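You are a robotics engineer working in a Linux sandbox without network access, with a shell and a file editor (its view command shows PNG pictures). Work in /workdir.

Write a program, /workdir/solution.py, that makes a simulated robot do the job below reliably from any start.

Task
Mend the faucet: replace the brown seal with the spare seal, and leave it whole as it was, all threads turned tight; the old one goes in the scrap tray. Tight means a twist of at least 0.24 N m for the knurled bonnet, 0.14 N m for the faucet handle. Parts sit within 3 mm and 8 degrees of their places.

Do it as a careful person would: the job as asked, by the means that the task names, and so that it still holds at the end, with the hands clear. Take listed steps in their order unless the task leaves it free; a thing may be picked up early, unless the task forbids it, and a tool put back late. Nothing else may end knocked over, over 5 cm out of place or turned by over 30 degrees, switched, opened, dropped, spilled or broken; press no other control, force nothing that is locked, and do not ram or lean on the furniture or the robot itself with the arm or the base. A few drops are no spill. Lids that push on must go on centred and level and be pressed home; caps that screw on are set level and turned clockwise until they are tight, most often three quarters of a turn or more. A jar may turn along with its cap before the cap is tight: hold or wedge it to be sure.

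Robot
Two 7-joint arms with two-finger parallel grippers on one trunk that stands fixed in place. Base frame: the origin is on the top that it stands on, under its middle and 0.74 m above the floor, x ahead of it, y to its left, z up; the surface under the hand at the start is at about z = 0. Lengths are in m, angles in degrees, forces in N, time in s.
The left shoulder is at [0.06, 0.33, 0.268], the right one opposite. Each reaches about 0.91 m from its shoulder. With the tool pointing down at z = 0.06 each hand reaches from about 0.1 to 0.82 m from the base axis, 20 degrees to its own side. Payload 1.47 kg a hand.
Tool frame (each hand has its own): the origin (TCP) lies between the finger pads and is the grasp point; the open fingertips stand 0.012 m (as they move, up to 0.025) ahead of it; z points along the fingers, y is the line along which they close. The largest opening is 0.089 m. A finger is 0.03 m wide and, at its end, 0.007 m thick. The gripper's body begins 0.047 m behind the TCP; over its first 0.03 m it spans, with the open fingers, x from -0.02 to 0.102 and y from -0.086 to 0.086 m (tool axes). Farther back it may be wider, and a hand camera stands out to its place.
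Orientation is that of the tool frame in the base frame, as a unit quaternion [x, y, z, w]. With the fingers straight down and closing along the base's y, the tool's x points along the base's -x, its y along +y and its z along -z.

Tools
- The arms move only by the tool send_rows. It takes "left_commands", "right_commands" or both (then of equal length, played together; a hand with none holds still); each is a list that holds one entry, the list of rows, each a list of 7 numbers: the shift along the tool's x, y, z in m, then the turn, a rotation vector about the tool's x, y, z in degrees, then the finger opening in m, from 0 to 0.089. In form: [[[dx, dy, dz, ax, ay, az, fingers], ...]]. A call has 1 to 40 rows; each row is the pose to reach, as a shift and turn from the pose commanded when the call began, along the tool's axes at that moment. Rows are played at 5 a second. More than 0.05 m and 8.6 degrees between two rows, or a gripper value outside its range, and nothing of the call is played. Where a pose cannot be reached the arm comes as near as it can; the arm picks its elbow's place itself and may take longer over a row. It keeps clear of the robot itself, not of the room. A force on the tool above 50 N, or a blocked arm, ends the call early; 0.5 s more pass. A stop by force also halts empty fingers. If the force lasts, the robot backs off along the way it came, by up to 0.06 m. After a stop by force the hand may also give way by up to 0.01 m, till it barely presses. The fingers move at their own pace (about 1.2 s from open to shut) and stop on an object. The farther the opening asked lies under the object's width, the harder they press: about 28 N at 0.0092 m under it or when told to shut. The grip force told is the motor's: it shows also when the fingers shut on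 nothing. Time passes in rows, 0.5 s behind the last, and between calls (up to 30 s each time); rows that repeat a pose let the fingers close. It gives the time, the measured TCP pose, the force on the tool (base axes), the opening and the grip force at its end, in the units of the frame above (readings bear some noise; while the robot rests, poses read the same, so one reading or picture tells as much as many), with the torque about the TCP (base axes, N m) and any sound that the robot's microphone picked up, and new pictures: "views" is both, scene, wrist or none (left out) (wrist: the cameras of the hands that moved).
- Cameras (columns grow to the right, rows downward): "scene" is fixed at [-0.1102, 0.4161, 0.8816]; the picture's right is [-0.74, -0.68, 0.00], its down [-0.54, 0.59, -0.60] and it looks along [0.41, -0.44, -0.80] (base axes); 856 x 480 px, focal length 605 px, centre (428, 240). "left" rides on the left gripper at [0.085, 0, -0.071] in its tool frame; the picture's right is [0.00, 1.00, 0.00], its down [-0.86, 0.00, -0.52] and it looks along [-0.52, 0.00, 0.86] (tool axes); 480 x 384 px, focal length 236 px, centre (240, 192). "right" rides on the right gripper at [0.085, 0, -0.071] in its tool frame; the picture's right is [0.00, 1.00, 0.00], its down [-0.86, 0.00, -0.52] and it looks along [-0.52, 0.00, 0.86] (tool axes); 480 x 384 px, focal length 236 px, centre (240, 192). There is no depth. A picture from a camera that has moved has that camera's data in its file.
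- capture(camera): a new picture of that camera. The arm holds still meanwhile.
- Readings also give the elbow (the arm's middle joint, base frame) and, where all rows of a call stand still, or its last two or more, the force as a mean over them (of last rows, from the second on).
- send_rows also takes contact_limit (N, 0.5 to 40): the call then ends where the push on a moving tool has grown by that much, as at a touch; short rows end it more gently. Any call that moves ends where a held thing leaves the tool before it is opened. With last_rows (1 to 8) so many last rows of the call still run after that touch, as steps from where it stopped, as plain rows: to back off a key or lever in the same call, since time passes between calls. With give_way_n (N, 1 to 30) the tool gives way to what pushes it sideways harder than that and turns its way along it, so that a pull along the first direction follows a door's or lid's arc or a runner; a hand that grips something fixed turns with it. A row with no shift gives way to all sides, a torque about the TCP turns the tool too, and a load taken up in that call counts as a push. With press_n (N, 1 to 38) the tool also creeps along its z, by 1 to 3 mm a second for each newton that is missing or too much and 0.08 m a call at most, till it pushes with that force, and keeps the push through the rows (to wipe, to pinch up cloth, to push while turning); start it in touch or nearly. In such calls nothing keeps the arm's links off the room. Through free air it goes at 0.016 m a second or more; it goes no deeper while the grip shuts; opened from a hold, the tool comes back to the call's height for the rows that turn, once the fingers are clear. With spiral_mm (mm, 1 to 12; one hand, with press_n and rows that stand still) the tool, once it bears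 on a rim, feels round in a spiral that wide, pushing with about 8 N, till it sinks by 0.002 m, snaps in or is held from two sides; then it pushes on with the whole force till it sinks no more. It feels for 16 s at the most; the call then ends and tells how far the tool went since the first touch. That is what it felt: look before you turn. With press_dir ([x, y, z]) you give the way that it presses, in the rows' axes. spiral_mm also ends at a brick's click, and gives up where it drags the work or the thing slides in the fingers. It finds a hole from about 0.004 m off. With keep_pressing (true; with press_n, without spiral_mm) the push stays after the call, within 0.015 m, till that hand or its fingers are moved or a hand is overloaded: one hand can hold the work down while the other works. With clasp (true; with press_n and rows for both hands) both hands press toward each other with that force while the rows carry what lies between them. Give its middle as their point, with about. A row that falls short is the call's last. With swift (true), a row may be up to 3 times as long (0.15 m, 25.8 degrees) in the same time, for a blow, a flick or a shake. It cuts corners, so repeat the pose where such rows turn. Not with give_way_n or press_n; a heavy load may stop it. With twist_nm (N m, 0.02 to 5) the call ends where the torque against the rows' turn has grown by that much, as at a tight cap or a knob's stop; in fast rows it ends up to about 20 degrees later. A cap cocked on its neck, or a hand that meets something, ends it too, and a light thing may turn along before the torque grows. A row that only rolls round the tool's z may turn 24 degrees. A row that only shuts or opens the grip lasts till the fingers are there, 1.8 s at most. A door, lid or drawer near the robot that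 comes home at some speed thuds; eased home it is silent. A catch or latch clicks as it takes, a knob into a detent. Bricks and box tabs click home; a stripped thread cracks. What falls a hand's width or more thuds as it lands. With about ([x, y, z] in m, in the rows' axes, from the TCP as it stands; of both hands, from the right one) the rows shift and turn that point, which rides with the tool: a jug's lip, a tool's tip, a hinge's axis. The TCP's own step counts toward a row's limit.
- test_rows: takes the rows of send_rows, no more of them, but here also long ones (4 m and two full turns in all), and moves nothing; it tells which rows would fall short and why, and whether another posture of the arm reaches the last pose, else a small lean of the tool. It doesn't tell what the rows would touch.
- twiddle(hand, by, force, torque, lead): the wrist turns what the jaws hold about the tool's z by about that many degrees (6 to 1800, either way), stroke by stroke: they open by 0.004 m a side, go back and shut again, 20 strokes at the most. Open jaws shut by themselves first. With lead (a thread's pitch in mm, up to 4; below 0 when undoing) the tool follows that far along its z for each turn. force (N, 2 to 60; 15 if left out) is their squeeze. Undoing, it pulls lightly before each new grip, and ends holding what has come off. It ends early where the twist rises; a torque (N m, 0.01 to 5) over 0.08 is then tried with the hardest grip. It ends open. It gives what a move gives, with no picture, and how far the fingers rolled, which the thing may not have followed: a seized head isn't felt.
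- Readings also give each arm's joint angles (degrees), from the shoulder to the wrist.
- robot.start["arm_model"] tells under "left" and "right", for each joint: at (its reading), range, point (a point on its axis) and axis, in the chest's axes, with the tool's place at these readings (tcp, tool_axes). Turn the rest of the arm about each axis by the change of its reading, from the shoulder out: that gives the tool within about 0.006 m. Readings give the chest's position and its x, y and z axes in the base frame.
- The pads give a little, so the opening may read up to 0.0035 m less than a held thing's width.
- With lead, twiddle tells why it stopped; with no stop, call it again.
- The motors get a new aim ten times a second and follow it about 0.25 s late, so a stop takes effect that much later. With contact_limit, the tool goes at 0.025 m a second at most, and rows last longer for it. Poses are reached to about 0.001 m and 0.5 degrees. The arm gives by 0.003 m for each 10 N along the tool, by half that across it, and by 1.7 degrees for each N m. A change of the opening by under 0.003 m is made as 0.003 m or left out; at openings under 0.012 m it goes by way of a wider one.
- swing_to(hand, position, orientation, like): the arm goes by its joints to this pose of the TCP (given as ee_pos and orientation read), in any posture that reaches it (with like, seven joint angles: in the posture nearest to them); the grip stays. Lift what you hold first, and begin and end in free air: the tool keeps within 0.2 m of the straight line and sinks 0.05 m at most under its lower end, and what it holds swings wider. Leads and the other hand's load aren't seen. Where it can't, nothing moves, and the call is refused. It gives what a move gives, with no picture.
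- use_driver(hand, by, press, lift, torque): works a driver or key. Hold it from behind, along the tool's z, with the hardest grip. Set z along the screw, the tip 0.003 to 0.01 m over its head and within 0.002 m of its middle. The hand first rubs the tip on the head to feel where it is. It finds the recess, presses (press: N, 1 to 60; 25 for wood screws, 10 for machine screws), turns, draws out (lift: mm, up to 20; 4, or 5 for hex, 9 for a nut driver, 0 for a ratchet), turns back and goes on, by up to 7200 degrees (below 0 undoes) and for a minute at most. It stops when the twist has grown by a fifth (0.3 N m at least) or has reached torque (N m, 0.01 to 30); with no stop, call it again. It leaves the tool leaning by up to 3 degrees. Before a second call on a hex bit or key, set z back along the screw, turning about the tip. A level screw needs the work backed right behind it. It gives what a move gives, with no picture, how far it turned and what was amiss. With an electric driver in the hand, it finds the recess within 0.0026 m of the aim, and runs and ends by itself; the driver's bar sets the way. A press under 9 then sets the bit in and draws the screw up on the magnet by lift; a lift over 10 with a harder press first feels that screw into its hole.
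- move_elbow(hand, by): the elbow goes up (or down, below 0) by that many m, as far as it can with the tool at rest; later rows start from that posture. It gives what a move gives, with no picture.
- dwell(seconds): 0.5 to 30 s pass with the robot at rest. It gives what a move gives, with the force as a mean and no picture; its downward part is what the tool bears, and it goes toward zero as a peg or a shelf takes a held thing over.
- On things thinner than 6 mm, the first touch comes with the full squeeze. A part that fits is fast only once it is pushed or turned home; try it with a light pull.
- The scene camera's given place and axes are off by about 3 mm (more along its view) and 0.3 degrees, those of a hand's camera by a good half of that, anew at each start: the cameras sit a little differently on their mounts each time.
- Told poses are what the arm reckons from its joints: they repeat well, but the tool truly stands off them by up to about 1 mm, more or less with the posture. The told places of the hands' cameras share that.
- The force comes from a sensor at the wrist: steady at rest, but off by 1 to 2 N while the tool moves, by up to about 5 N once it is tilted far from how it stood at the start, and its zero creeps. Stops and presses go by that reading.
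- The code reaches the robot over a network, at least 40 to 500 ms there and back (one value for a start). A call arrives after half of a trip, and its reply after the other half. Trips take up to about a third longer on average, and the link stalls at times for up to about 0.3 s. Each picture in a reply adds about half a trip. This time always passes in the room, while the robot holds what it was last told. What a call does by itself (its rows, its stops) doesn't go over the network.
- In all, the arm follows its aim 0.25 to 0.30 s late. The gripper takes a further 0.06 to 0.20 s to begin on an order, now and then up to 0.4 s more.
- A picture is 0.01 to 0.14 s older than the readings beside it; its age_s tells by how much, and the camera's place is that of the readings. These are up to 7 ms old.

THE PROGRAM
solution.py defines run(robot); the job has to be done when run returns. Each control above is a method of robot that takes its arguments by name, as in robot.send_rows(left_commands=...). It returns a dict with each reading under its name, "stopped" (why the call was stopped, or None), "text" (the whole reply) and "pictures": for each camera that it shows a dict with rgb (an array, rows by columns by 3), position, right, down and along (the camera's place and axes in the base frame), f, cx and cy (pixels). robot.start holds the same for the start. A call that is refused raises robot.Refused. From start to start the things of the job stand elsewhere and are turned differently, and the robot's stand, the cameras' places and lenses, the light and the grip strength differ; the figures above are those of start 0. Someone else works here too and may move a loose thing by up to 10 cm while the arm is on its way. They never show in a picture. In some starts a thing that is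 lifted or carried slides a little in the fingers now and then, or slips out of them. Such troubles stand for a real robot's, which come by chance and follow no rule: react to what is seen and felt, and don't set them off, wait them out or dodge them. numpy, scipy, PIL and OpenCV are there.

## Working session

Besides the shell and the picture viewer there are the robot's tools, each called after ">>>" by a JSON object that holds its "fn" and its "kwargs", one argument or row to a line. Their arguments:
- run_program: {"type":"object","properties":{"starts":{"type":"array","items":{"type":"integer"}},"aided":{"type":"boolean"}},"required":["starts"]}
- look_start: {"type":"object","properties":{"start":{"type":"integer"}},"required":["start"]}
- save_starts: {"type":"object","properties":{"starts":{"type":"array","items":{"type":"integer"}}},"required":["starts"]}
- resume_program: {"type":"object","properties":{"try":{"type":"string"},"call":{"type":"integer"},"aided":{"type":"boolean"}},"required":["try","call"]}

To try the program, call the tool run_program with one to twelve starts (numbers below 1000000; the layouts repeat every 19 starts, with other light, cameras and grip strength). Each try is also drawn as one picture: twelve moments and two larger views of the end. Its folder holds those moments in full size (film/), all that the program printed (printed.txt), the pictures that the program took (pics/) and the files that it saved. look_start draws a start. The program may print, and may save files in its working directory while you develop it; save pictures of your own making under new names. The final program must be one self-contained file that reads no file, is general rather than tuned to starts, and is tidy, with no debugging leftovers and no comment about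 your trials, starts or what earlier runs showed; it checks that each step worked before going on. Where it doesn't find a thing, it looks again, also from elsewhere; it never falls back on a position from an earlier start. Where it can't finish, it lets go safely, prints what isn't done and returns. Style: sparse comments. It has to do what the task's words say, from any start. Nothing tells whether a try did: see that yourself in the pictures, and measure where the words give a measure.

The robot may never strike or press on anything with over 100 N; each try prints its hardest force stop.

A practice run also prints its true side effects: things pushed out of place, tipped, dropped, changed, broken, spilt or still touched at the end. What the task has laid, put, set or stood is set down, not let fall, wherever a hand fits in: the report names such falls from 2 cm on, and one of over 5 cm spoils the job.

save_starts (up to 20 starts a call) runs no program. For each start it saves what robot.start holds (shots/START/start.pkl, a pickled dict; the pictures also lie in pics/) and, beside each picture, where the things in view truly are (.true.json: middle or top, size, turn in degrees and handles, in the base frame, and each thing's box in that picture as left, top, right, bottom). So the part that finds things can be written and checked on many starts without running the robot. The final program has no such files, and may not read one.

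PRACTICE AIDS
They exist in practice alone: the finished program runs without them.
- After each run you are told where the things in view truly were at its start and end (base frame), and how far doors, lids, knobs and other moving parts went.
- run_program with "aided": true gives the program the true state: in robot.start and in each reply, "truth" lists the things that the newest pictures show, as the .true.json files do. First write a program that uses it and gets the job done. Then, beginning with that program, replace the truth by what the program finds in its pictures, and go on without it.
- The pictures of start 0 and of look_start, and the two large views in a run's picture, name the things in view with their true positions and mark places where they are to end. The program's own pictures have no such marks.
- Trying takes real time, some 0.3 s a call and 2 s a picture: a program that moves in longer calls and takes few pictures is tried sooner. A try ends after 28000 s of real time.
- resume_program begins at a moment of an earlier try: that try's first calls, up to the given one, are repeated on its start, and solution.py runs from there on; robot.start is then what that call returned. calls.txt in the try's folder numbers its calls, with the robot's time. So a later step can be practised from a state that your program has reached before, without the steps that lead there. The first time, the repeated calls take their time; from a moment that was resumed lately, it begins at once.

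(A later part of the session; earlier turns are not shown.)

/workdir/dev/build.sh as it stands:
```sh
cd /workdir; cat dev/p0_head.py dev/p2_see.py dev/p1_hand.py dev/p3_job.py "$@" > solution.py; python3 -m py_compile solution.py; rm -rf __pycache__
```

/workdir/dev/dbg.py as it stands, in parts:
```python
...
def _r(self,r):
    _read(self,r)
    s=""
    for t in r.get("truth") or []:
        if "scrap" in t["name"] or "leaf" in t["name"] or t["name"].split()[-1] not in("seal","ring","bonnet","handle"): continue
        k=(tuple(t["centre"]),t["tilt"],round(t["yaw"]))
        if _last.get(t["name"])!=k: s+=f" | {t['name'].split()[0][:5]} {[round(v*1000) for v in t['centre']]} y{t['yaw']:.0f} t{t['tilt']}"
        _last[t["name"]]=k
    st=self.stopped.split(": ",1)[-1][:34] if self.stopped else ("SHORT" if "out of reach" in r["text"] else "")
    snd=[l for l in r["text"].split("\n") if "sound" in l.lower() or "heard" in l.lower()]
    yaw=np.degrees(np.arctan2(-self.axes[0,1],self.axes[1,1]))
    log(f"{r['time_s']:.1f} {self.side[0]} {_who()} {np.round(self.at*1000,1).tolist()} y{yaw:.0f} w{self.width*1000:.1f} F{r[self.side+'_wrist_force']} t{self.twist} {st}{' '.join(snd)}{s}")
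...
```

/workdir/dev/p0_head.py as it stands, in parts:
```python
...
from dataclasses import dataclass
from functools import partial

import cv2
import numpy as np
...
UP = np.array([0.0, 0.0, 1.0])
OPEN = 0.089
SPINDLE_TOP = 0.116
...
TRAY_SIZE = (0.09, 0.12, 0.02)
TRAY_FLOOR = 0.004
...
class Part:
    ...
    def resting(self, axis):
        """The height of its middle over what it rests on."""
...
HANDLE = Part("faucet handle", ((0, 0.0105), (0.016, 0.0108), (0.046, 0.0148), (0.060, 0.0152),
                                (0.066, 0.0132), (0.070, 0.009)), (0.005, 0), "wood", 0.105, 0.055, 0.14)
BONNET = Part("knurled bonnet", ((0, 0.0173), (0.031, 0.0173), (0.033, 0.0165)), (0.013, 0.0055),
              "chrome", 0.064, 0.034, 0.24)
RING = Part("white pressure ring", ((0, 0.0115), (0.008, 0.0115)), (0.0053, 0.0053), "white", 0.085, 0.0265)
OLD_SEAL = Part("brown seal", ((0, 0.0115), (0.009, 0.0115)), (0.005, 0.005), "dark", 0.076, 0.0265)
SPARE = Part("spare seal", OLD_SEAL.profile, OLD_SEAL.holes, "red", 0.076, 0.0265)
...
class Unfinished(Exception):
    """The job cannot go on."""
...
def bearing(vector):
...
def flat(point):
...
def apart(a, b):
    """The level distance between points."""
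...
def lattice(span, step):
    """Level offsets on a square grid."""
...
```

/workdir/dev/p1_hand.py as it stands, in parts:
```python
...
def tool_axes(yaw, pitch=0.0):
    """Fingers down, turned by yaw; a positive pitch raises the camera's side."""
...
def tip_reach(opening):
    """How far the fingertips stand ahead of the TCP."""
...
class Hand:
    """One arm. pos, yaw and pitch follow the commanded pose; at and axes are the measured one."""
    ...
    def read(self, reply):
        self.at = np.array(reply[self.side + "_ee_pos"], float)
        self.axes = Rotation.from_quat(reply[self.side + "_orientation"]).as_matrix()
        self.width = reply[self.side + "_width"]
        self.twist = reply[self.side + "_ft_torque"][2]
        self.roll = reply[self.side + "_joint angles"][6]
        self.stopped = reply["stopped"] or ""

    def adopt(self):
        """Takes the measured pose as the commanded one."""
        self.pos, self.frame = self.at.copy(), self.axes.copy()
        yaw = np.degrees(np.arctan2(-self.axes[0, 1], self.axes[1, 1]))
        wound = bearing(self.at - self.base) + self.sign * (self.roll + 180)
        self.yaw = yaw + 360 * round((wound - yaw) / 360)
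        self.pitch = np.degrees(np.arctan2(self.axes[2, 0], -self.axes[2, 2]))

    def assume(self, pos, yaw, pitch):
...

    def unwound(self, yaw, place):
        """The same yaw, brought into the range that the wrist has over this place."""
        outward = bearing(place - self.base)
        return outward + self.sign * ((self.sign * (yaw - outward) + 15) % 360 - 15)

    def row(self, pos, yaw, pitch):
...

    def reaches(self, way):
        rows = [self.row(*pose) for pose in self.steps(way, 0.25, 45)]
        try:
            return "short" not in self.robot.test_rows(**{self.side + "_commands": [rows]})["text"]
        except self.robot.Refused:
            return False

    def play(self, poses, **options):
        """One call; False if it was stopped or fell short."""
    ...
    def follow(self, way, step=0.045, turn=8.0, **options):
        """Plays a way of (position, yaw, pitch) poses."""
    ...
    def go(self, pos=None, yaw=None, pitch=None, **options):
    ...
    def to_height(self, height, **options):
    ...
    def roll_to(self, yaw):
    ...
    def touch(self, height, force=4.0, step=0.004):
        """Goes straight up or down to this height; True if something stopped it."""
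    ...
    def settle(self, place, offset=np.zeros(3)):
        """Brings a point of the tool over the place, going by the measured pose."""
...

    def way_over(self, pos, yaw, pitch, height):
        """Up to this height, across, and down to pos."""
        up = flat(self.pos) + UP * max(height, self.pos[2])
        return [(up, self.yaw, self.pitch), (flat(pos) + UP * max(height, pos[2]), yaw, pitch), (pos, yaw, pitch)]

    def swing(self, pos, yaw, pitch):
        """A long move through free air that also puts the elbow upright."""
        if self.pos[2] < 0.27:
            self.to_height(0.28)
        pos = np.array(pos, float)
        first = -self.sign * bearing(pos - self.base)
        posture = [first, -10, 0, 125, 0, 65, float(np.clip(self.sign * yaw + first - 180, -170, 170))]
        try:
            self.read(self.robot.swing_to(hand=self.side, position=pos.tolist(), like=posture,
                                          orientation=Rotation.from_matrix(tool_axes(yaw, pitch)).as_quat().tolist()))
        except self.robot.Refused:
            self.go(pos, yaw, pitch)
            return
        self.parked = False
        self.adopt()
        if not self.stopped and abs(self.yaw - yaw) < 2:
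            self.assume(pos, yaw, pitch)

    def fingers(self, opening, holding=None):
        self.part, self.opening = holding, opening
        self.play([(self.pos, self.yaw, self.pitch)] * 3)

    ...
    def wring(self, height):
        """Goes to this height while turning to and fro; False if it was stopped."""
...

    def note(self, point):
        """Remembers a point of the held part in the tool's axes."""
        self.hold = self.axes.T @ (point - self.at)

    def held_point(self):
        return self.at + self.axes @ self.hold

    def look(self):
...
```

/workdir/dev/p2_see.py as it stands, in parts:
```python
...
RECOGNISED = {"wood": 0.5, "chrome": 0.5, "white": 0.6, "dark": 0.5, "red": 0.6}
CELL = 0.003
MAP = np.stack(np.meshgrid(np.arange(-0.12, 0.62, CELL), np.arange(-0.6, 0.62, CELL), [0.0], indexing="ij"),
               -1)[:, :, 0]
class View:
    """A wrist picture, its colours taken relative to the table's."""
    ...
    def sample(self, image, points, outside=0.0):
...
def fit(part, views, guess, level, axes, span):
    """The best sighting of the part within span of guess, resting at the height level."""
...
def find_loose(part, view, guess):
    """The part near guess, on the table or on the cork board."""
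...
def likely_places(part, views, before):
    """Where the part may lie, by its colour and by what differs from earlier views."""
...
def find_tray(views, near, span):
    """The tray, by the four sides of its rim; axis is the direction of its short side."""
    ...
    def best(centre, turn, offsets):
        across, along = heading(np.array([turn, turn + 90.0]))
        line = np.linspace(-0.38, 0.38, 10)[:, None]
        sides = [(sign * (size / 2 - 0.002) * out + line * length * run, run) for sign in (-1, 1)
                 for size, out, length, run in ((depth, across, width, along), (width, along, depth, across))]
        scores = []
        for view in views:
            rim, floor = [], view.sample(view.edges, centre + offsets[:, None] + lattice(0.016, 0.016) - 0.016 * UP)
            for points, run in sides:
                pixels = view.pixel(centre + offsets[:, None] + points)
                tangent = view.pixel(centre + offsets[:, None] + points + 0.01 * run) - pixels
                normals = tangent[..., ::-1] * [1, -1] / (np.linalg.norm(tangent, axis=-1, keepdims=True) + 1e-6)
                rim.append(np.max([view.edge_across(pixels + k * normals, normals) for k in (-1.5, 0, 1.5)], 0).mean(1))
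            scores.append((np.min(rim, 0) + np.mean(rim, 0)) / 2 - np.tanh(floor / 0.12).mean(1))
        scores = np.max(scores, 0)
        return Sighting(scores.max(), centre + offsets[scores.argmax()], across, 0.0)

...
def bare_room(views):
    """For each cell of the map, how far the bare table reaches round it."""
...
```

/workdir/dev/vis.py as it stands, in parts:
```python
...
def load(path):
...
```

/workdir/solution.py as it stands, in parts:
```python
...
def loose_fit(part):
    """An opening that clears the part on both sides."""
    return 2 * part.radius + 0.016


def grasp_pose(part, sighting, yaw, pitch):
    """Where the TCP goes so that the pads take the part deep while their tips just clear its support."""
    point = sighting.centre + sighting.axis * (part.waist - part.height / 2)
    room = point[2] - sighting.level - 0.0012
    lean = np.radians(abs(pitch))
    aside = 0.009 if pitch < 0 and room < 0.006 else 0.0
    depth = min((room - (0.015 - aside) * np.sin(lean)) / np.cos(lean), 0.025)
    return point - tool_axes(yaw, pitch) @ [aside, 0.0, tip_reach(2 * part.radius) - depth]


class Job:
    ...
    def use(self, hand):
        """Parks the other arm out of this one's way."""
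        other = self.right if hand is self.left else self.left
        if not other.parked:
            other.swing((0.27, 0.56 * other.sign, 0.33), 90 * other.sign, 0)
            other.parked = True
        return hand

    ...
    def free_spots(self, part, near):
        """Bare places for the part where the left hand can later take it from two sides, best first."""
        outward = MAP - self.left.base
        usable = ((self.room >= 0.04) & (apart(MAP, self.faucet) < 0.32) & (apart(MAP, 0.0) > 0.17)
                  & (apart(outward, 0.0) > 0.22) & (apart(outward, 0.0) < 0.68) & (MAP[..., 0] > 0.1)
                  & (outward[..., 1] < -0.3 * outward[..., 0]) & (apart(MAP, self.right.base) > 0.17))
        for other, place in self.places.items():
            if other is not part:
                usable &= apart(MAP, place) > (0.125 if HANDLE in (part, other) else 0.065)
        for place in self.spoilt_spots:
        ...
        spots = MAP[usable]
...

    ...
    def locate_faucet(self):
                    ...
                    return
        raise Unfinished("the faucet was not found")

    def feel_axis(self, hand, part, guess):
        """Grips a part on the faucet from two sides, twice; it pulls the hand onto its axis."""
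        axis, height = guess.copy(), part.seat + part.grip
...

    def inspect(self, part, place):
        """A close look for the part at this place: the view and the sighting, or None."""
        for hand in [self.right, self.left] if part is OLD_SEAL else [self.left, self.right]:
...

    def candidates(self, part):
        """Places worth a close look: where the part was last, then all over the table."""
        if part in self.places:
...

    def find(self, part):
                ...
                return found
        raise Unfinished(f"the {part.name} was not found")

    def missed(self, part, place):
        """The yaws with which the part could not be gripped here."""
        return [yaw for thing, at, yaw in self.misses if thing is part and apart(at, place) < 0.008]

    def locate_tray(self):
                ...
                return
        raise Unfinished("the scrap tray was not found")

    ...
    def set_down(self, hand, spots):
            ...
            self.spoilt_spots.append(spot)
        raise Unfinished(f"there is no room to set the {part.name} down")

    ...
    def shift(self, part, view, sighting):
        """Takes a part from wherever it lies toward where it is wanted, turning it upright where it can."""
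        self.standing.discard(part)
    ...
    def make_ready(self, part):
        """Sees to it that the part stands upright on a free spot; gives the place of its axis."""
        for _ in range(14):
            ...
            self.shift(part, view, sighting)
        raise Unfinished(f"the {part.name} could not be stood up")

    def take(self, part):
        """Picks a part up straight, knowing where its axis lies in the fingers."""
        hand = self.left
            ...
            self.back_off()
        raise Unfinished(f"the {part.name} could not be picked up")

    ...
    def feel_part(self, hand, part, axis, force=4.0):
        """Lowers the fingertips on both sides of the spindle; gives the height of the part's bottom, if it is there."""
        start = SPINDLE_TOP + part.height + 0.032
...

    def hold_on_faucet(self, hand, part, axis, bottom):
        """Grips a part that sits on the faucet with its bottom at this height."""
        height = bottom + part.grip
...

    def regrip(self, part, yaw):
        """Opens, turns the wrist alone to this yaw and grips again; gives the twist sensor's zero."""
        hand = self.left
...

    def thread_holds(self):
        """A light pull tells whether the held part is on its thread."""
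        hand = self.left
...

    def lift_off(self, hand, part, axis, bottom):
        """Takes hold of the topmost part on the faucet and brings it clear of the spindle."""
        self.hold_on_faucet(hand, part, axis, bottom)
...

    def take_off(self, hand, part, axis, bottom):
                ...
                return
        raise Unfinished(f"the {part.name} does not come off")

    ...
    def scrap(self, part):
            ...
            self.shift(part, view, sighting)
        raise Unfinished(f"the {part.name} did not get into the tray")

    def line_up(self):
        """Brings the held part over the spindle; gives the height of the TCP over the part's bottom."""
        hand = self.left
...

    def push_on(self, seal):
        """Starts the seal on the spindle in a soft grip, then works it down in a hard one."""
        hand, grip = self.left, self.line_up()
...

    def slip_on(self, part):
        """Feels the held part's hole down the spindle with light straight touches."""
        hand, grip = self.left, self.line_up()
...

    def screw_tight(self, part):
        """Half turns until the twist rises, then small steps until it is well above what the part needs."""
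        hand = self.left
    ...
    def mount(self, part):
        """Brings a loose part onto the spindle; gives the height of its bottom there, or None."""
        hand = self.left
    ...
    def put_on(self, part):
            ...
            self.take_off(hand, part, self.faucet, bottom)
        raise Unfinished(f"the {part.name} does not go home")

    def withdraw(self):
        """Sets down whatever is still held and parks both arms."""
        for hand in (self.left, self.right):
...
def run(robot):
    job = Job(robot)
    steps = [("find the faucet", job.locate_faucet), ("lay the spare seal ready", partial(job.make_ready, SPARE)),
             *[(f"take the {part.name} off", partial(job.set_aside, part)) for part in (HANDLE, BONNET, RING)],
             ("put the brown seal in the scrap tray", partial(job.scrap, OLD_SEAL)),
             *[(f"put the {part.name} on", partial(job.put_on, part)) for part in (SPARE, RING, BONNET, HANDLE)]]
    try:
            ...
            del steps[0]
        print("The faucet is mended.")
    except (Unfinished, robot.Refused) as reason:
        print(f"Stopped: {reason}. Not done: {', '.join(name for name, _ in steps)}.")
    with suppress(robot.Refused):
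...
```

View /workdir/pics/a.png

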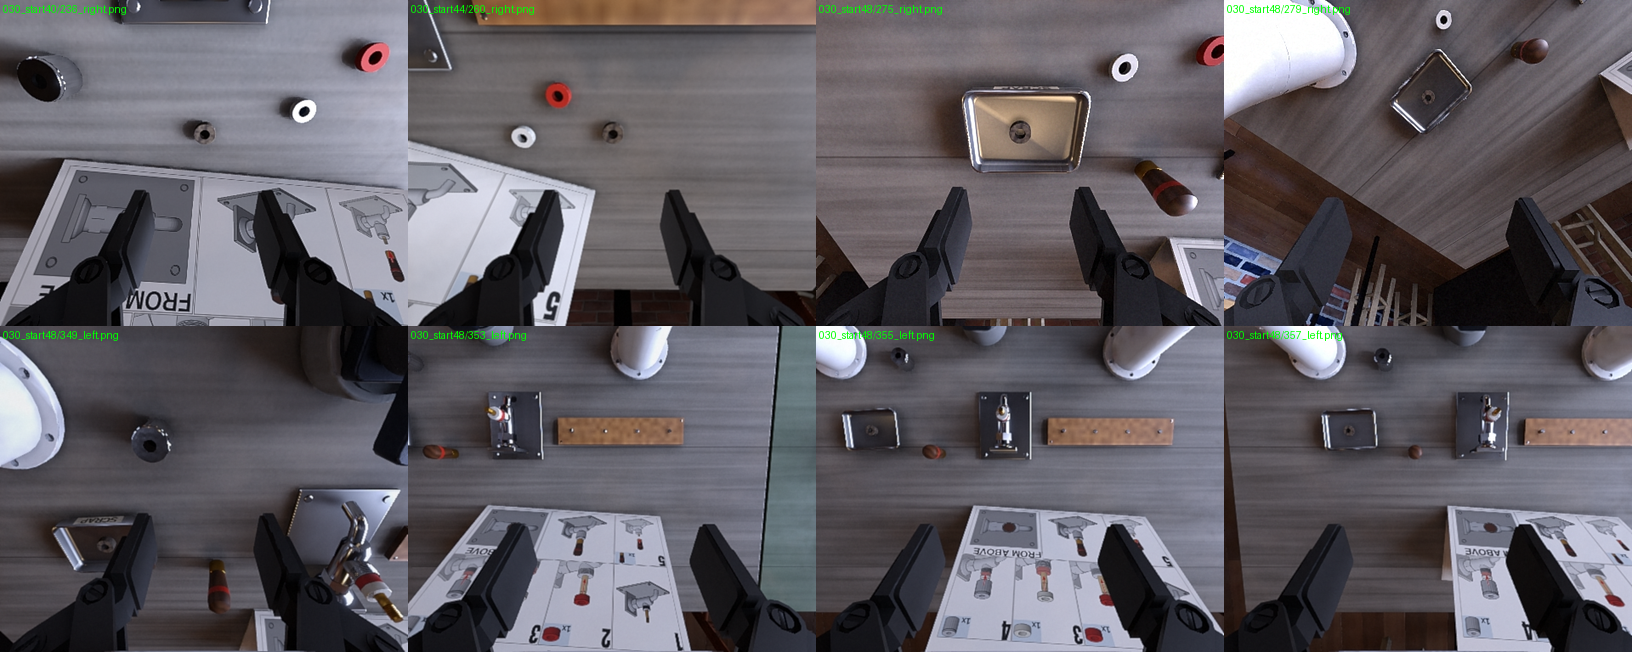

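```bash
cd /workdir; python3 - <<'E'
s=open('dev/p1_hand.py').read()
s=s.replace('''        self.roll = reply[self.side + "_joint angles"][6]
''','''        self.joints = reply[self.side + "_joint angles"]
''').replace("self.sign * (self.roll + 180)","self.sign * (self.joints[6] + 180)")
s=s.replace('''    def reaches(self, way):
        rows = [self.row(*pose) for pose in self.steps(way, 0.25, 45)]
''','''    def reaches(self, way):
        poses = next(poses for k in range(1, 9) if len(poses := self.steps(way, 0.045 * k, 8.0 * k)) <= 40)
        rows = [self.row(*pose) for pose in poses]
''')
a=s.index('    def way_over'); b=s.index('    def fingers')
s=s[:a]+'''    def swing(self, pos, yaw, pitch):
        """A long move high over the table that also puts the elbow upright."""
        if self.pos[2] < 0.27:
            self.to_height(0.28)
        pos = np.array(pos, float)
        first = -self.sign * bearing(pos - self.base)
        posture = [first, -10, 0, 125, 0, 65, float(np.clip(self.sign * yaw + first - 180, -170, 170))]
        try:
            self.read(self.robot.swing_to(hand=self.side, position=pos.tolist(), like=posture,
                                          orientation=Rotation.from_matrix(tool_axes(yaw, pitch)).as_quat().tolist()))
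        except self.robot.Refused:
            self.follow([(flat(self.pos) + pos[2] * UP, self.yaw, self.pitch), (pos, yaw, pitch)])
            return
        self.parked = False
        self.adopt()
        if not self.stopped and abs(self.yaw - yaw) < 2:
            self.assume(pos, yaw, pitch)

'''+s[b:]
s=s.replace('''    def note(self, point):
        """Remembers a point of the held part in the tool's axes."""
        self.hold = self.axes.T @ (point - self.at)

    def held_point(self):
        return self.at + self.axes @ self.hold
''','''    def note(self, centre):
        """Remembers where the held part's middle lies in the tool's axes."""
        self.hold = self.axes.T @ (centre - self.at)

    def held_centre(self):
        return self.at + self.axes @ self.hold
''')
open('dev/p1_hand.py','w').write(s)

s=open('dev/p2_see.py').read()
s=s.replace("- np.tanh(floor / 0.12).mean(1))","- np.tanh(np.median(floor, 1) / 0.12))")
open('dev/p2_see.py','w').write(s)
E
cat > dev/p3_job.py <<'E'


# The job

SURVEYS = [("left", [((0.37, y, 0.39), 0, 25) for y in (0.27, 0.08, -0.08)]),
           ("right", [((0.37, y, 0.39), 0, 25) for y in (-0.4, -0.22, 0.0)]),
           ("left", [((0.42, y, 0.38), 0, 0) for y in (0.35, 0.15, -0.05)])]
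SOFT_GRIP = 0.0188      # holds the rubber seal and leaves its hole round
LOW_LEAN, HIGH_LEAN = -30.0, 55.0
HAND_SHAPE = np.array(
    [(x, y, z) for x in (-0.015, 0.015)
     for y, z in ((0.012, 0.025), (0.035, 0.022), (0.047, -0.005), (0.068, -0.035), (0, -0.047))]
    + [(x, y, z) for x in (-0.03, 0.01, 0.045, 0.075, 0.105) for y in (0, 0.025, 0.05) for z in (-0.047, -0.09)]
    + [(x, y, z) for x, y in ((-0.05, 0), (0, 0.05), (0.05, 0)) for z in (-0.13, -0.16, -0.19, -0.22, -0.25)])
HAND_SHAPE = np.vstack([HAND_SHAPE, HAND_SHAPE * [1, -1, 1]])


def loose_fit(part):
    """An opening that clears the part on both sides."""
    return 2 * part.radius + 0.016


def grasp_pose(part, sighting, yaw, pitch):
    """Where the TCP goes so that the pads take the part deep while their tips just clear its support."""
    point = sighting.centre + sighting.axis * (part.waist - part.height / 2)
    room = point[2] - sighting.level - 0.0012
    lean = np.radians(abs(pitch))
    aside = 0.009 if pitch < 0 and room < 0.006 else 0.0
    depth = min((room - (0.015 - aside) * np.sin(lean)) / np.cos(lean), 0.025)
    return point - tool_axes(yaw, pitch) @ [aside, 0.0, tip_reach(2 * part.radius) - depth], yaw, pitch


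def raised(pose, height):
    return flat(pose[0]) + height * UP, pose[1], pose[2]


class Job:
    def __init__(self, robot):
        self.left, self.right = Hand(robot, "left"), Hand(robot, "right")
        self.faucet = self.tray = self.room = self.relief = None
        self.before = []        # views of the table as it was, for each survey
        self.bias = np.zeros(3)
        self.mounted = [OLD_SEAL, RING, BONNET, HANDLE]
        self.places = {}        # where the loose parts were last seen or set down
        self.standing = set()   # those of them that stand ready on a free spot
        self.spoilt_spots = []
        self.misses = []        # grips that did not get the part, as (part, place, yaw)

    # Room to move

    def use(self, hand):
        """Parks the other arm out of this one's way."""
        other = self.right if hand is self.left else self.left
        if not other.parked:
            other.swing((0.27, 0.56 * other.sign, 0.33), 90 * other.sign, 0)
            other.parked = True
        return hand

    def clearance(self, points, but=None):
        """The least gap between these points and the things on the table."""
        cylinders = [(np.zeros(3), 0.06, 2.0), (self.faucet, 0.07, 0.082),
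                     (self.faucet, 0.02, 0.18 if HANDLE in self.mounted else 0.123)]
        cylinders += [(place, part.radius if part in self.standing else part.height / 2 + 0.005, part.height)
                      for part, place in self.places.items() if part is not but]
        gaps = [np.maximum(apart(points, place) - radius, points[..., 2] - height) for place, radius, height in cylinders]
        cells = np.moveaxis((points - MAP[0, 0])[..., :2] / CELL, -1, 0)
        relief = ndimage.map_coordinates(self.relief, cells, order=0, mode="nearest")
        return np.min(gaps + [np.where(relief > 0, points[..., 2] - relief, 1.0)], 0).min(-1)

    def awkwardness(self, hand, pos, yaw, pitch, but=None):
        """Low where the hand stays clear of things, and the arm clear of its own base and of the trunk."""
        frame = tool_axes(yaw, pitch)
        gap = self.clearance(pos[..., None, :] + HAND_SHAPE @ frame.T, but)
        arm = (pos - 0.17 * frame[:, 2] - hand.base) * [1, 1, 0]
        length = np.linalg.norm(arm, axis=-1)
        nearest = hand.base + arm * np.clip(-arm @ hand.base / length ** 2, 0, 1)[..., None]
        return ((HAND_SHAPE @ frame[0]).max() + 10 * np.maximum(0.012 - gap, 0)
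                + 5 * np.maximum(0.2 - length, 0) + 3 * np.maximum(length - 0.62, 0)
                + 3 * np.maximum(0.16 - apart(nearest, 0.0), 0))

    def route(self, start, end, load=None):
        """Up, across and down toward the pose end, as low as the hand and its load stay clear of things."""
        shape = HAND_SHAPE if load is None else np.vstack([HAND_SHAPE, lattice(0.016, 0.016) + UP * (load.grip + 0.008)])
        path = np.linspace(np.r_[flat(start[0]), start[1:]], np.r_[flat(end[0]), end[1:]], 25)
        points = np.array([pose[:3] + shape @ tool_axes(*pose[3:]).T for pose in path])

        def lowest(points, floor):
            heights = np.arange(floor, 0.34, 0.005)
            return next((z for z in heights if self.clearance(points + z * UP, load).min() > 0.006), 0.34)

        hover = lowest(points[-1], end[0][2])
        floor = 0.0 if apart(start[0], end[0]) < 0.01 else 0.11 if load is None else load.grip + 0.04
        height = lowest(points, max(floor, hover))
        return [raised(start, max(height, start[0][2])), raised(end, height), raised(end, hover)]

    def hover(self, hand, poses):
        """Brings the empty hand to the first of these poses that it reaches, or as near above it as is safe."""
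        for fresh in (abs(self.use(hand).joints[2]) > 35, True):
            if fresh:
                hand.swing((0.28, 0.1 * hand.sign, 0.3), 0, 0)
            for pose in poses:
                way = self.route(hand.pose(), pose)
                if hand.reaches(way) and hand.follow(way):
                    return True
        return False

    def free_spots(self, part, near):
        """Bare places for the part where the left hand can later take it from two sides, best first."""
        outward = MAP - self.left.base
        usable = ((self.room >= 0.04) & (apart(MAP, self.faucet) < 0.36) & (apart(MAP, 0.0) > 0.17)
                  & (apart(outward, 0.0) > 0.22) & (apart(outward, 0.0) < 0.68) & (MAP[..., 0] > 0.1)
                  & (outward[..., 1] < -0.1 * outward[..., 0]) & (apart(MAP, self.right.base) > 0.17))
        for other, place in self.places.items():
            if other is not part:
                usable &= apart(MAP, place) > (0.125 if HANDLE in (part, other) else 0.065)
        for place in self.spoilt_spots:
            usable &= apart(MAP, place) > 0.06
        spots, room = MAP[::2, ::2][usable[::2, ::2]], self.room[::2, ::2][usable[::2, ::2]]
        cost = (apart(spots, self.faucet) + 0.5 * apart(spots, near) + 2 * np.maximum(0.055 - room, 0)
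                + np.maximum(spots[:, 0] - self.faucet[0] - 0.05, 0)
                + sum(self.awkwardness(self.left, spots + UP * part.grip, yaw, 0, part) for yaw in (0, 45, 90)))
        chosen = []
        for spot in spots[np.argsort(cost)]:
            if len(chosen) < 8 and all(apart(spot, other) > 0.04 for other in chosen):
                chosen.append(spot)
        return chosen

    # Finding things

    def survey(self, side, poses):
        hand = self.use(self.left if side == "left" else self.right)
        hand.fingers(OPEN)
        views = []
        for pose in poses:
            hand.swing(*pose)
            views.append(hand.look())
        return views

    def locate_faucet(self):
        hand = self.left
        for _ in range(3):
            self.before = [self.survey(*survey) for survey in SURVEYS[::-1]][::-1]
            for far in filter(None, map(find_faucet, self.before)):
                hand.swing(flat(far.centre) + 0.28 * UP, 0, 0)
                hand.to_height(HANDLE.seat + 0.14, contact_limit=5.0)
                near = fit(HANDLE, [hand.look()], far.centre, HANDLE.seat, [UP], 0.015)
                if near.score < 0.45:
                    continue
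                self.faucet = flat(near.centre)
                self.room = bare_room(sum(self.before, []))
                # What is not bare table behind the faucet is taken to rise steeply, as the leaflet does.
                covered = ndimage.distance_transform_edt(self.room == 0) * CELL
                self.relief = np.minimum(2 * covered, 0.27) * (MAP[..., 0] > self.faucet[0] + 0.09)
                axis = self.feel_axis(hand, HANDLE)
                if axis is not None:
                    self.faucet, self.bias = axis, self.faucet - axis
                    return
        raise Unfinished("the faucet was not found")

    def feel_axis(self, hand, part):
        """Grips a part on the faucet from two sides, twice; it pulls the hand onto its axis."""
        axis, height = self.faucet.copy(), part.seat + part.grip
        if not self.descend(hand, axis, height, loose_fit(part) + 0.006):
            return None
        for yaw in (90, 0, 90, 0):
            hand.go(axis + height * UP)
            hand.roll_to(yaw * hand.sign)
            held = hand.grip(part)
            across = flat(hand.axes[:, 1])
            axis += across * (across @ (hand.at - axis))
            hand.fingers(loose_fit(part))
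            if not held:
                return None
        return axis

    def inspect(self, part, place):
        """A close look for the part at this place: the view and the sighting, or None."""
        for hand in [self.right, self.left] if part is OLD_SEAL else [self.left, self.right]:
            inward = bearing(place - hand.base) + 180
            poses = [(flat(place) + 0.14 * UP, hand.unwound(yaw, place), pitch)
                     for yaw, pitch in [(turn, 0) for turn in range(0, 360, 45)]
                     + [(inward + turn, pitch) for turn in (-60, 0, 60, 180) for pitch in (-25, 25)]]
            poses.sort(key=lambda pose: self.awkwardness(hand, *pose) + abs(pose[2]) / 300)
            if part in self.standing:
                poses.insert(0, (flat(place) + 0.14 * UP, 0, 0))
            hand.opening = 0.06
            if apart(place, hand.base) < 0.85 and self.hover(hand, poses):
                view = hand.look()
                sighting = find_loose(part, view, place)
                return (view, sighting) if sighting.score > RECOGNISED[part.colour] else None
        return None

    def candidates(self, part):
        """Places worth a close look: where the part was last, then all over the table."""
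        if part in self.places:
            yield self.places[part]
            del self.places[part]
            self.standing.discard(part)
        elif part is SPARE and HANDLE in self.mounted:
            yield from likely_places(part, self.before[0], None)[:1]
        seen = []
        for survey, before in 2 * list(zip(SURVEYS, self.before)):
            places = [place for place in likely_places(part, self.survey(*survey), None if part is SPARE else before)
                      if all(apart(place, known) > 0.02 for known in [*self.places.values(), *seen])]
            seen += places[:3]
            yield from places[:3]

    def find(self, part):
        for place in self.candidates(part):
            found = self.inspect(part, place)
            if found and len(self.missed(part, found[1].centre)) < 3:
                return found
        raise Unfinished(f"the {part.name} was not found")

    def missed(self, part, place):
        """The yaws with which the part could not be gripped here."""
        return [yaw for thing, at, yaw in self.misses if thing is part and apart(at, place) < 0.008]

    def locate_tray(self):
        hand = self.use(self.right)
        hand.fingers(OPEN)
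        guess = (self.tray or max((find_tray(self.before[1], (x, y), 0.1) for x in (0.2, 0.4) for y in (-0.4, -0.2)),
                                  key=lambda sighting: sighting.score)).centre
        for place in (guess, guess + [0.0, -0.12, 0.0], guess + [0.0, 0.12, 0.0], (0.3, -0.3), (0.3, -0.1)):
            hand.swing(flat(place) + 0.3 * UP, -45, 0)
            tray = find_tray([hand.look()], place, 0.12)
            if tray.score > 0.5:
                self.tray = tray
                return
        raise Unfinished("the scrap tray was not found")

    def in_tray(self, place):
        offset = place - self.tray.centre
        return (abs(offset @ self.tray.axis) < TRAY_SIZE[0] / 2 - 0.012
                and abs(offset @ np.cross(UP, self.tray.axis)) < TRAY_SIZE[1] / 2 - 0.012)

    # Loose parts

    def landings(self, hand, part, hold, axis, spots, yaws, pitches):
        """Poses in which a part comes down on one of the spots, best first; hold and axis are in the tool's axes."""
        found = []
        for (rank, spot), yaw, pitch in product(enumerate(spots), yaws, pitches):
            frame = tool_axes(yaw, pitch)
            pose = (spot + UP * part.resting(frame @ axis) - frame @ hold, hand.unwound(yaw, spot), pitch)
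            cost = self.awkwardness(hand, *pose, part) + 0.01 * rank + abs(pitch) / 300 + abs(pose[1] - hand.yaw) / 2000
            if abs(frame[2] @ axis) < 0.5 and part is not OLD_SEAL:
                cost += self.awkwardness(self.left, pose[0], bearing(frame @ axis) + 180, LOW_LEAN, part)
            found.append((cost, pose))
        return [pose for _, pose in sorted(found, key=lambda entry: entry[0])][:20]

    def carry(self, start, end, part):
        """The way of a part to its landing, and of the hand up again."""
        return self.route(start, raised(end, end[0][2] + 0.016), part) + [end, raised(end, 0.19)]

    def set_down(self, hand, ends):
        """Lowers the held part by touch in the first of these poses that takes it, and lets go."""
        part = hand.part
        for end in ends:
            way = self.carry(hand.pose(), end, part)
            if not (hand.reaches(way) and hand.follow(way[:3])):
                continue
            hand.touch(end[0][2] - 0.015, 3.0)
            if hand.at[2] < end[0][2] + 0.0125:
                self.places[part] = flat(hand.held_centre())
                hand.fingers(loose_fit(part))
                hand.go(hand.pos - 0.04 * hand.frame[:, 2], contact_limit=10.0)
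                return
            self.spoilt_spots.append(end[0])
        raise Unfinished(f"there is no room to set the {part.name} down")

    def put_away(self, hand, spots):
        """Sets a part that is held upright down: the old seal in the tray, any other on a free spot."""
        part = hand.part
        yaws, pitches = (range(0, 360, 30), (0, -15, 15, -27, 27)) if part is OLD_SEAL else ([0], [0])
        self.set_down(hand, self.landings(hand, part, hand.hold, -UP, spots, yaws, pitches))
        self.standing |= {part} - {OLD_SEAL}

    def destinations(self, part, near):
        return [flat(self.tray.centre) + TRAY_FLOOR * UP] if part is OLD_SEAL else self.free_spots(part, near)

    def grasps(self, hand, part, view, sighting):
        """Poses in which to take the part, each with the pitches to set it down with, best first."""
        yaws = range(0, 360, 15)
        if sighting.axis[2] > 0.5:
            options = [(yaw, pitch, pitch) for yaw in yaws for pitch in (0, -15, -27)]
        elif sighting.axis[2] < -0.5:
            options = [(yaw, LOW_LEAN, HIGH_LEAN) for yaw in yaws] + [(yaw, 0, 0) for yaw in yaws]
        else:
            top = bearing(sighting.axis)
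            options = [(yaw, pitch, pitch) for yaw in (top, top + 180) for pitch in (0, -15, 25)]
            if part is not OLD_SEAL:
                options += [(yaw, LOW_LEAN, HIGH_LEAN) for yaw in ([top + 180] if part.tight else [top, top + 180])]
        lanes = np.array([(x, side * (part.radius + y), 0.0) for x in np.arange(-0.018, 0.02, 0.003)
                          for y in (0.005, 0.008, 0.011, 0.014, 0.017) for side in (-1, 1)])
        found = []
        for yaw, pitch, final in options:
            pose = grasp_pose(part, sighting, hand.unwound(yaw, sighting.centre), pitch)
            beside = flat(sighting.centre) + lanes @ tool_axes(yaw).T + UP * (sighting.level + 0.003)
            clutter = min(np.percentile(view.sample(view.edges, beside), 92), 0.2)
            cost = self.awkwardness(hand, *pose, part) + 0.6 * clutter + (-0.12 if final != pitch else abs(pitch) / 300)
            if all(abs(pose[1] - turn) > 25 for turn in self.missed(part, sighting.centre)):
                found.append((cost, pose, (0, -15, 15, -27, 27) if part is OLD_SEAL else [final]))
        return [entry[1:] for entry in sorted(found, key=lambda entry: entry[0])][:24]

    def plan_shift(self, hand, part, view, sighting, spots):
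        """The best grasp that this hand reaches: the way over it, its pose and the landings from it; or None."""
        for pose, pitches in self.grasps(hand, part, view, sighting):
            over = raised(pose, pose[0][2] + 2 * part.resting(sighting.axis) + 0.025)
            way = self.route(self.use(hand).pose(), over)
            if not hand.reaches(way + [pose]):
                continue
            into_tool = tool_axes(*pose[1:]).T
            ends = self.landings(hand, part, into_tool @ (sighting.centre - pose[0]), into_tool @ sighting.axis,
                                 spots, range(0, 360, 30), pitches)
            for k, end in enumerate(ends[:12]):
                if hand.reaches(way + [pose] + self.carry(pose, end, part)):
                    return way, pose, ends[k:]
        return None

    def seize(self, hand, part, sighting, height):
        """Goes down round the part by touch and grips it, with the TCP at about this height."""
        on_support = part is not HANDLE or abs(sighting.axis[2]) < 0.5
        if hand.touch(height - (0.004 + sighting.level if on_support else 0.0), 3.0, 0.005):
            hand.to_height(hand.at[2] + 0.0022)
        if hand.at[2] < height + 0.012 and hand.grip(part):
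            hand.note(sighting.centre + UP * (hand.at[2] - height))
            # What does not come along is not the part.
            if not hand.touch(hand.pos[2] + 0.008, 8.0):
                return True
        hand.fingers(loose_fit(part) + 0.004)
        hand.to_height(height + 0.11, contact_limit=20.0)
        return False

    def shift(self, part, view, sighting):
        """Takes a part from wherever it lies toward where it is wanted, turning it upright where it can."""
        self.standing.discard(part)
        self.places[part] = flat(sighting.centre)
        spots = self.free_spots(part, sighting.centre)
        choices = [(self.left, spots), (self.right, spots)]
        if part is OLD_SEAL:
            choices[:] = (self.right, self.destinations(part, None)), choices[0]
        for hand, spots in choices:
            plan = apart(sighting.centre, hand.base) < 0.82 and self.plan_shift(hand, part, view, sighting, spots)
            if plan:
                break
        else:
            self.misses += 3 * [(part, sighting.centre, 0)]
            return
        way, pose, ends = plan
        hand.opening = loose_fit(part) + 0.004
        try:
            if hand.follow(way) and self.seize(hand, part, sighting, pose[0][2]):
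                self.set_down(hand, ends + [pose])
                if part is not OLD_SEAL and apart(hand.at, pose[0]) > 0.001:
                    self.standing.add(part)
            else:
                self.misses.append((part, sighting.centre, pose[1]))
        except Dropped:
            self.places[part] = flat(hand.held_centre())
            self.back_off()

    def make_ready(self, part):
        """Sees to it that the part stands upright on a free spot; gives the place of its axis."""
        for _ in range(14):
            view, sighting = self.find(part)
            seen = flat(sighting.centre) - self.bias
            if part in self.standing and sighting.axis[2] > 0.5 and apart(seen, self.places[part]) < 0.015:
                return self.places[part].copy() if apart(seen, self.places[part]) < 0.002 else seen
            self.shift(part, view, sighting)
        raise Unfinished(f"the {part.name} could not be stood up")

    def take(self, part):
        """Picks a part up straight, knowing where its axis lies in the fingers."""
        hand = self.left
        for _ in range(5):
            place = self.make_ready(part)
            hand.opening = loose_fit(part) + 0.004
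            held = self.hover(hand, [(place + UP * (part.grip + part.height + 0.012), 0 if part is HANDLE else 90, 0)])
            if held and hand.touch(part.grip, 4.0, 0.005):
                hand.to_height(hand.at[2] + 0.002)
            if held and part is HANDLE:
                hand.settle(place)
            held = held and hand.at[2] < part.grip + 0.005 and hand.grip(part)
            if held and part is not HANDLE:
                # Each grip slides the part to the middle along the line on which the fingers close.
                place[0] = hand.at[0]
                hand.fingers(loose_fit(part))
                hand.roll_to(0)
                if part is SPARE:
                    hand.fingers(SOFT_GRIP, part)
                else:
                    held = hand.grip(part)
            self.standing.discard(part)
            if held:
                hand.note(np.array([place[0], hand.at[1], part.height / 2]))
                del self.places[part]
                return
            self.spoilt_spots.append(place)
            self.back_off()
        raise Unfinished(f"the {part.name} could not be picked up")

    def back_off(self):
        for hand in (self.left, self.right):
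            if not hand.parked:
                hand.fingers(max(hand.opening, 0.05))
                hand.to_height(max(hand.pos[2], 0.16), step=0.02)

    # On the faucet

    def descend(self, hand, axis, height, opening):
        """Comes down the faucet's axis with this opening; True if it gets to the height."""
        if apart(hand.pos, axis) > 0.01 and not self.hover(hand, [(axis + height * UP, 0, 0)]):
            raise Unfinished("the faucet is out of reach")
        hand.fingers(opening)
        hand.go(axis + hand.pos[2] * UP, 0, 0)
        return not hand.touch(height, 4.0, 0.005) or hand.at[2] < height + 0.003

    def feel_part(self, hand, part, axis):
        """Lowers the fingertips on both sides of the spindle; gives the height of the part's bottom, if it is there."""
        start = SPINDLE_TOP + part.height + 0.032
        self.descend(hand, axis, start, max(hand.opening, loose_fit(part)))
        self.descend(hand, axis, part.seat + part.height + 0.005, 0.015)
        if part is SPARE:
            hand.touch(part.seat + part.height + 0.005, 30.0, 0.001)
        bottom = hand.at[2] - tip_reach(0.015) - part.height
        hand.to_height(hand.at[2] + 0.004)
        return bottom if bottom > part.seat - (0.002 if part is BONNET else 0.004) else None

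    def hold_on_faucet(self, hand, part, axis, bottom):
        """Grips a part that sits on the faucet with its bottom at this height."""
        if not (self.descend(hand, axis, bottom + part.grip, loose_fit(part)) and hand.grip(part)):
            raise Dropped
        hand.note(axis + UP * (bottom + part.height / 2))

    def regrip(self, part, yaw):
        """Opens, turns the wrist alone to this yaw and grips again; gives the twist sensor's zero."""
        hand = self.left
        hand.fingers(loose_fit(part))
        hand.roll_to(yaw)
        hand.settle(self.faucet)
        zero = hand.twist
        if not hand.grip(part):
            raise Dropped
        hand.note(self.faucet + UP * (hand.at[2] - part.grip + part.height / 2))
        return zero

    def thread_holds(self):
        """A light pull tells whether the held part is on its thread."""
        hand = self.left
        height = hand.pos[2]
        if not hand.touch(height + 0.007, 4.5, 0.003):
            return False
        hand.to_height(height, step=0.004)
        return True

    def lift_off(self, hand, part, axis, bottom):
        """Takes hold of the topmost part on the faucet and brings it clear of the spindle."""
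        self.hold_on_faucet(hand, part, axis, bottom)
        for _ in range(18):
            if not (part.tight and self.thread_holds()):
                break
            hand.go(hand.pos + 0.0007 * UP, 180, turn=20.0)
            self.regrip(part, 0)
        clear = max(SPINDLE_TOP + part.grip + 0.008, hand.pos[2] + 0.002)
        if not (hand.wring(clear) if part in (OLD_SEAL, SPARE) else not hand.touch(clear, 15.0, 0.005)):
            raise Dropped

    def lost(self, hand, part, axis):
        """After a slip: the height of the part's bottom if it is on the spindle, else None."""
        below = flat(hand.held_centre())
        self.back_off()
        bottom = self.feel_part(hand, part, axis)
        if bottom is None and apart(below, axis) > 0.07:
            self.places[part] = below
        return bottom

    def take_off(self, hand, part, axis, bottom):
        """Takes a part off the faucet and sets it down; False if it slips out on the way."""
        for _ in range(5):
            spots = self.destinations(part, self.faucet)
            try:
                self.lift_off(self.use(hand), part, axis, bottom)
                self.mounted.remove(part)
                self.put_away(hand, spots)
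                return True
            except Dropped:
                bottom = self.lost(hand, part, axis)
                self.mounted = [other for other in self.mounted if other is not part] + [part] * (bottom is not None)
                if bottom is None:
                    return False
        raise Unfinished(f"the {part.name} does not come off")

    def set_aside(self, part):
        self.take_off(self.left, part, self.faucet, part.seat)
        self.make_ready(part)

    def scrap(self, part):
        self.locate_tray()
        axis = self.feel_axis(self.right, part)
        if self.take_off(self.right, part, self.faucet if axis is None else axis, part.seat):
            self.locate_tray()
            if self.in_tray(self.places[part]):
                return
        for _ in range(10):
            view, sighting = self.find(part)
            self.locate_tray()
            if self.in_tray(sighting.centre):
                self.places[part] = flat(sighting.centre)
                return
            self.shift(part, view, sighting)
        raise Unfinished(f"the {part.name} did not get into the tray")

    def line_up(self, part):
        """Brings the held part over the spindle; gives the height of the TCP over the part's bottom."""
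        hand = self.left
        grip = hand.hold[2] + part.height / 2
        over = self.faucet + UP * (SPINDLE_TOP + 0.01 + part.height / 2) - tool_axes(0) @ hand.hold
        if not (hand.follow(self.route(hand.pose(), (over, 0, 0), part)) and hand.go(over, step=0.01)):
            return None
        hand.settle(self.faucet, hand.hold)
        return grip

    def push_on(self, seal, grip):
        """Starts the seal on the spindle in a soft grip, then works it down in a hard one."""
        hand = self.left
        hand.touch(SPINDLE_TOP + grip - 0.005, 3.0, 0.0015)
        hand.to_height(hand.at[2] - 0.004, step=0.001)
        hand.fingers(0.0, seal)
        if hand.width < 0.0195:     # with the spindle in it, it would stay round
            return False
        hand.wring(seal.seat + grip + 0.004)
        return True

    def slip_on(self, part, grip):
        """Feels the held part's hole down the spindle with light straight touches."""
        hand = self.left
        offsets = lattice(0.003, 0.0002)
        chance = np.exp(-(offsets ** 2).sum(1) / (2 * 0.001 ** 2))
        for attempt in range(16):
            hand.touch(part.seat + grip - 0.004, 5.0, 0.0025)
            tried, bottom = flat(hand.held_centre()) - self.faucet, hand.at[2] - grip
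            if part.tight:
                if self.thread_holds():
                    return True
            elif bottom < (part.seat if attempt < 5 else SPINDLE_TOP - 0.017) + 0.008:
                return True
            else:
                hand.to_height(hand.at[2] + 0.004)
            chance *= 1 - 0.9 * np.exp(-((offsets - tried) ** 2).sum(1) / (2 * 0.0006 ** 2))
            hand.go(hand.pos + flat(self.faucet + offsets[chance.argmax()] - hand.held_centre()))
        return False

    def screw_tight(self, part):
        """Half turns until the twist rises, then small steps until it is well above what the part needs."""
        hand = self.left
        height, slack = hand.at[2], 5
        for _ in range(14):
            zero, above = self.regrip(part, 180), 0
            while hand.yaw > -10 and (slack < 5 or hand.yaw > 1):
                if slack < 5:
                    hand.go(yaw=hand.yaw - 3)
                    twist = hand.twist - zero
                    slack = 0 if twist > 0.06 else slack + 1
                    above = above + 1 if twist > 1.15 * part.tight else 0
                    if above > 5 or twist > 1.45 * part.tight:
                        return True
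                elif not hand.go(flat(hand.pos) + UP * (height - 0.002 * (hand.yaw > 179)), 0, turn=10.0, twist_nm=0.07):
                    slack, height = 0, hand.pos[2]
            height = hand.at[2]
        return False

    def mount(self, part):
        """Brings a loose part onto the spindle; gives the height of its bottom there, or None."""
        hand = self.left
        spots = self.free_spots(part, self.faucet)
        try:
            self.take(part)
            grip = self.line_up(part)
            if not (grip and (self.push_on if part is SPARE else self.slip_on)(part, grip)):
                hand.touch(max(hand.pos[2], SPINDLE_TOP + part.grip + 0.008), 15.0, 0.005)
                self.put_away(hand, spots)
                return None
        except Dropped:
            return self.lost(hand, part, self.faucet)
        return self.feel_part(hand, part, self.faucet)

    def put_on(self, part):
        hand = self.use(self.left)
        for _ in range(8):
            bottom = self.mount(part)
            if bottom is None:
                continue
            self.mounted.append(part)
            tight = True
            if part.tight:
                try:
                    self.hold_on_faucet(hand, part, self.faucet, bottom)
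                    tight = self.screw_tight(part)
                except Dropped:
                    tight = False
                bottom = self.feel_part(hand, part, self.faucet) or part.seat
            if tight and bottom < part.seat + 0.0025:
                return
            self.take_off(hand, part, self.faucet, bottom)
        raise Unfinished(f"the {part.name} does not go home")

    def withdraw(self):
        """Sets down whatever is still held and parks both arms."""
        for hand in (self.left, self.right):
            with suppress(Dropped):
                if hand.part:
                    hand.touch(0.02)
        self.back_off()
        self.use(self.left)
        self.use(self.right)


def run(robot):
    job = Job(robot)
    steps = [("find the faucet", job.locate_faucet), ("lay the spare seal ready", partial(job.make_ready, SPARE)),
             *[(f"take the {part.name} off", partial(job.set_aside, part)) for part in (HANDLE, BONNET, RING)],
             ("put the brown seal in the scrap tray", partial(job.scrap, OLD_SEAL)),
             *[(f"put the {part.name} on", partial(job.put_on, part)) for part in (SPARE, RING, BONNET, HANDLE)]]
    try:
        while steps:
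            steps[0][1]()
            del steps[0]
        print("The faucet is mended.")
    except (Unfinished, robot.Refused) as reason:
        print(f"Stopped: {reason}. Not done: {', '.join(name for name, _ in steps)}.")
    with suppress(robot.Refused):
        job.withdraw()
E
python3 - <<'E'
s=open('/workdir/dev/p1_hand.py').read()
s=s.replace('''    def unwound(self''','''    def pose(self):
        return self.pos, self.yaw, self.pitch

    def unwound(self''').replace("self.play([(self.pos, self.yaw, self.pitch)] * 3)","self.play([self.pose()] * 3)")
open('/workdir/dev/p1_hand.py','w').write(s)
s=open('/workdir/dev/p0_head.py').read()
s=s.replace("from functools import partial\n","from functools import partial\nfrom itertools import product\n")
open('/workdir/dev/p0_head.py','w').write(s)
s=open('/workdir/dev/dbg.py').read()
s=s.replace('''"SHORT" if "out of reach" in r["text"] else "")''','''"SHORT "+r["text"].split("out of reach")[-1][:70].replace("\\n"," ")+str(self.joints) if "out of reach" in r["text"] else "")''')
s+='''
import json as _json
_shots=[]
def _look(self):
    r=self.robot.capture(camera=self.side)
    _shots.append({"t":r["time_s"],"who":_who2(),"truth":r.get("truth")}); _json.dump(_shots,open("shots.json","w"))
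    return View(r["pictures"][self.side])
def _who2():
    f=_sys._getframe(2); p=f.f_locals.get("part"); q=f.f_locals.get("place")
    return [f.f_code.co_name,p and p.name,None if q is None else [float(x) for x in q]]
Hand.look=_look
'''
open('/workdir/dev/dbg.py','w').write(s)
E
cat > dev/b.sh <<'E'
sh /workdir/dev/build.sh "$@" && python3 -c "import runpy,os; os.chdir('/tmp'); runpy.run_path('/workdir/solution.py'); print('ok')"
E
sh dev/b.sh dev/dbg.py
```

```text
ok
```

```bash
cd /workdir; python3 - <<'E'
s=open('dev/p3_job.py').read()
s=s.replace('''in the first of these poses that takes it, and lets go."""''','''in the first of these poses that takes it, lets go and gives that pose."""''')
s=s.replace('''contact_limit=10.0)
                return
''','''contact_limit=10.0)
                return end
''')
s=s.replace('''                self.set_down(hand, ends + [pose])
                if part is not OLD_SEAL and apart(hand.at, pose[0]) > 0.001:
''','''                if self.set_down(hand, ends + [pose]) is not pose and part is not OLD_SEAL:
''')
s=s.replace('''        choices = [(self.left, spots), (self.right, spots)]
        if part is OLD_SEAL:
            choices[:] = (self.right, self.destinations(part, None)), choices[0]
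        for hand, spots in choices:
            plan = apart(sighting.centre, hand.base) < 0.82 and self.plan_shift(hand, part, view, sighting, spots)
''','''        for hand in self.hands_for(part, sighting.centre):
            spots = (self.free_spots if hand is self.left else self.destinations)(part, sighting.centre)
            plan = self.plan_shift(hand, part, view, sighting, spots)
''').replace('''        self.places[part] = flat(sighting.centre)
        spots = self.free_spots(part, sighting.centre)
''','''        self.places[part] = flat(sighting.centre)
''')
s=s.replace('''        for hand in [self.right, self.left] if part is OLD_SEAL else [self.left, self.right]:
''','''        for hand in self.hands_for(part, place):
''').replace("if apart(place, hand.base) < 0.85 and self.hover(hand, poses):","if self.hover(hand, poses):")
s=s.replace('''    def clearance(self''','''    def hands_for(self, part, place):
        """The hands that may reach this place, the usual one for the part first."""
        hands = (self.right, self.left) if part is OLD_SEAL else (self.left, self.right)
        return [hand for hand in hands if apart(place, hand.base) < 0.8]

    def clearance(self''')
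open('dev/p3_job.py','w').write(s)
E
sh dev/b.sh dev/dbg.py
```

```text
ok
```

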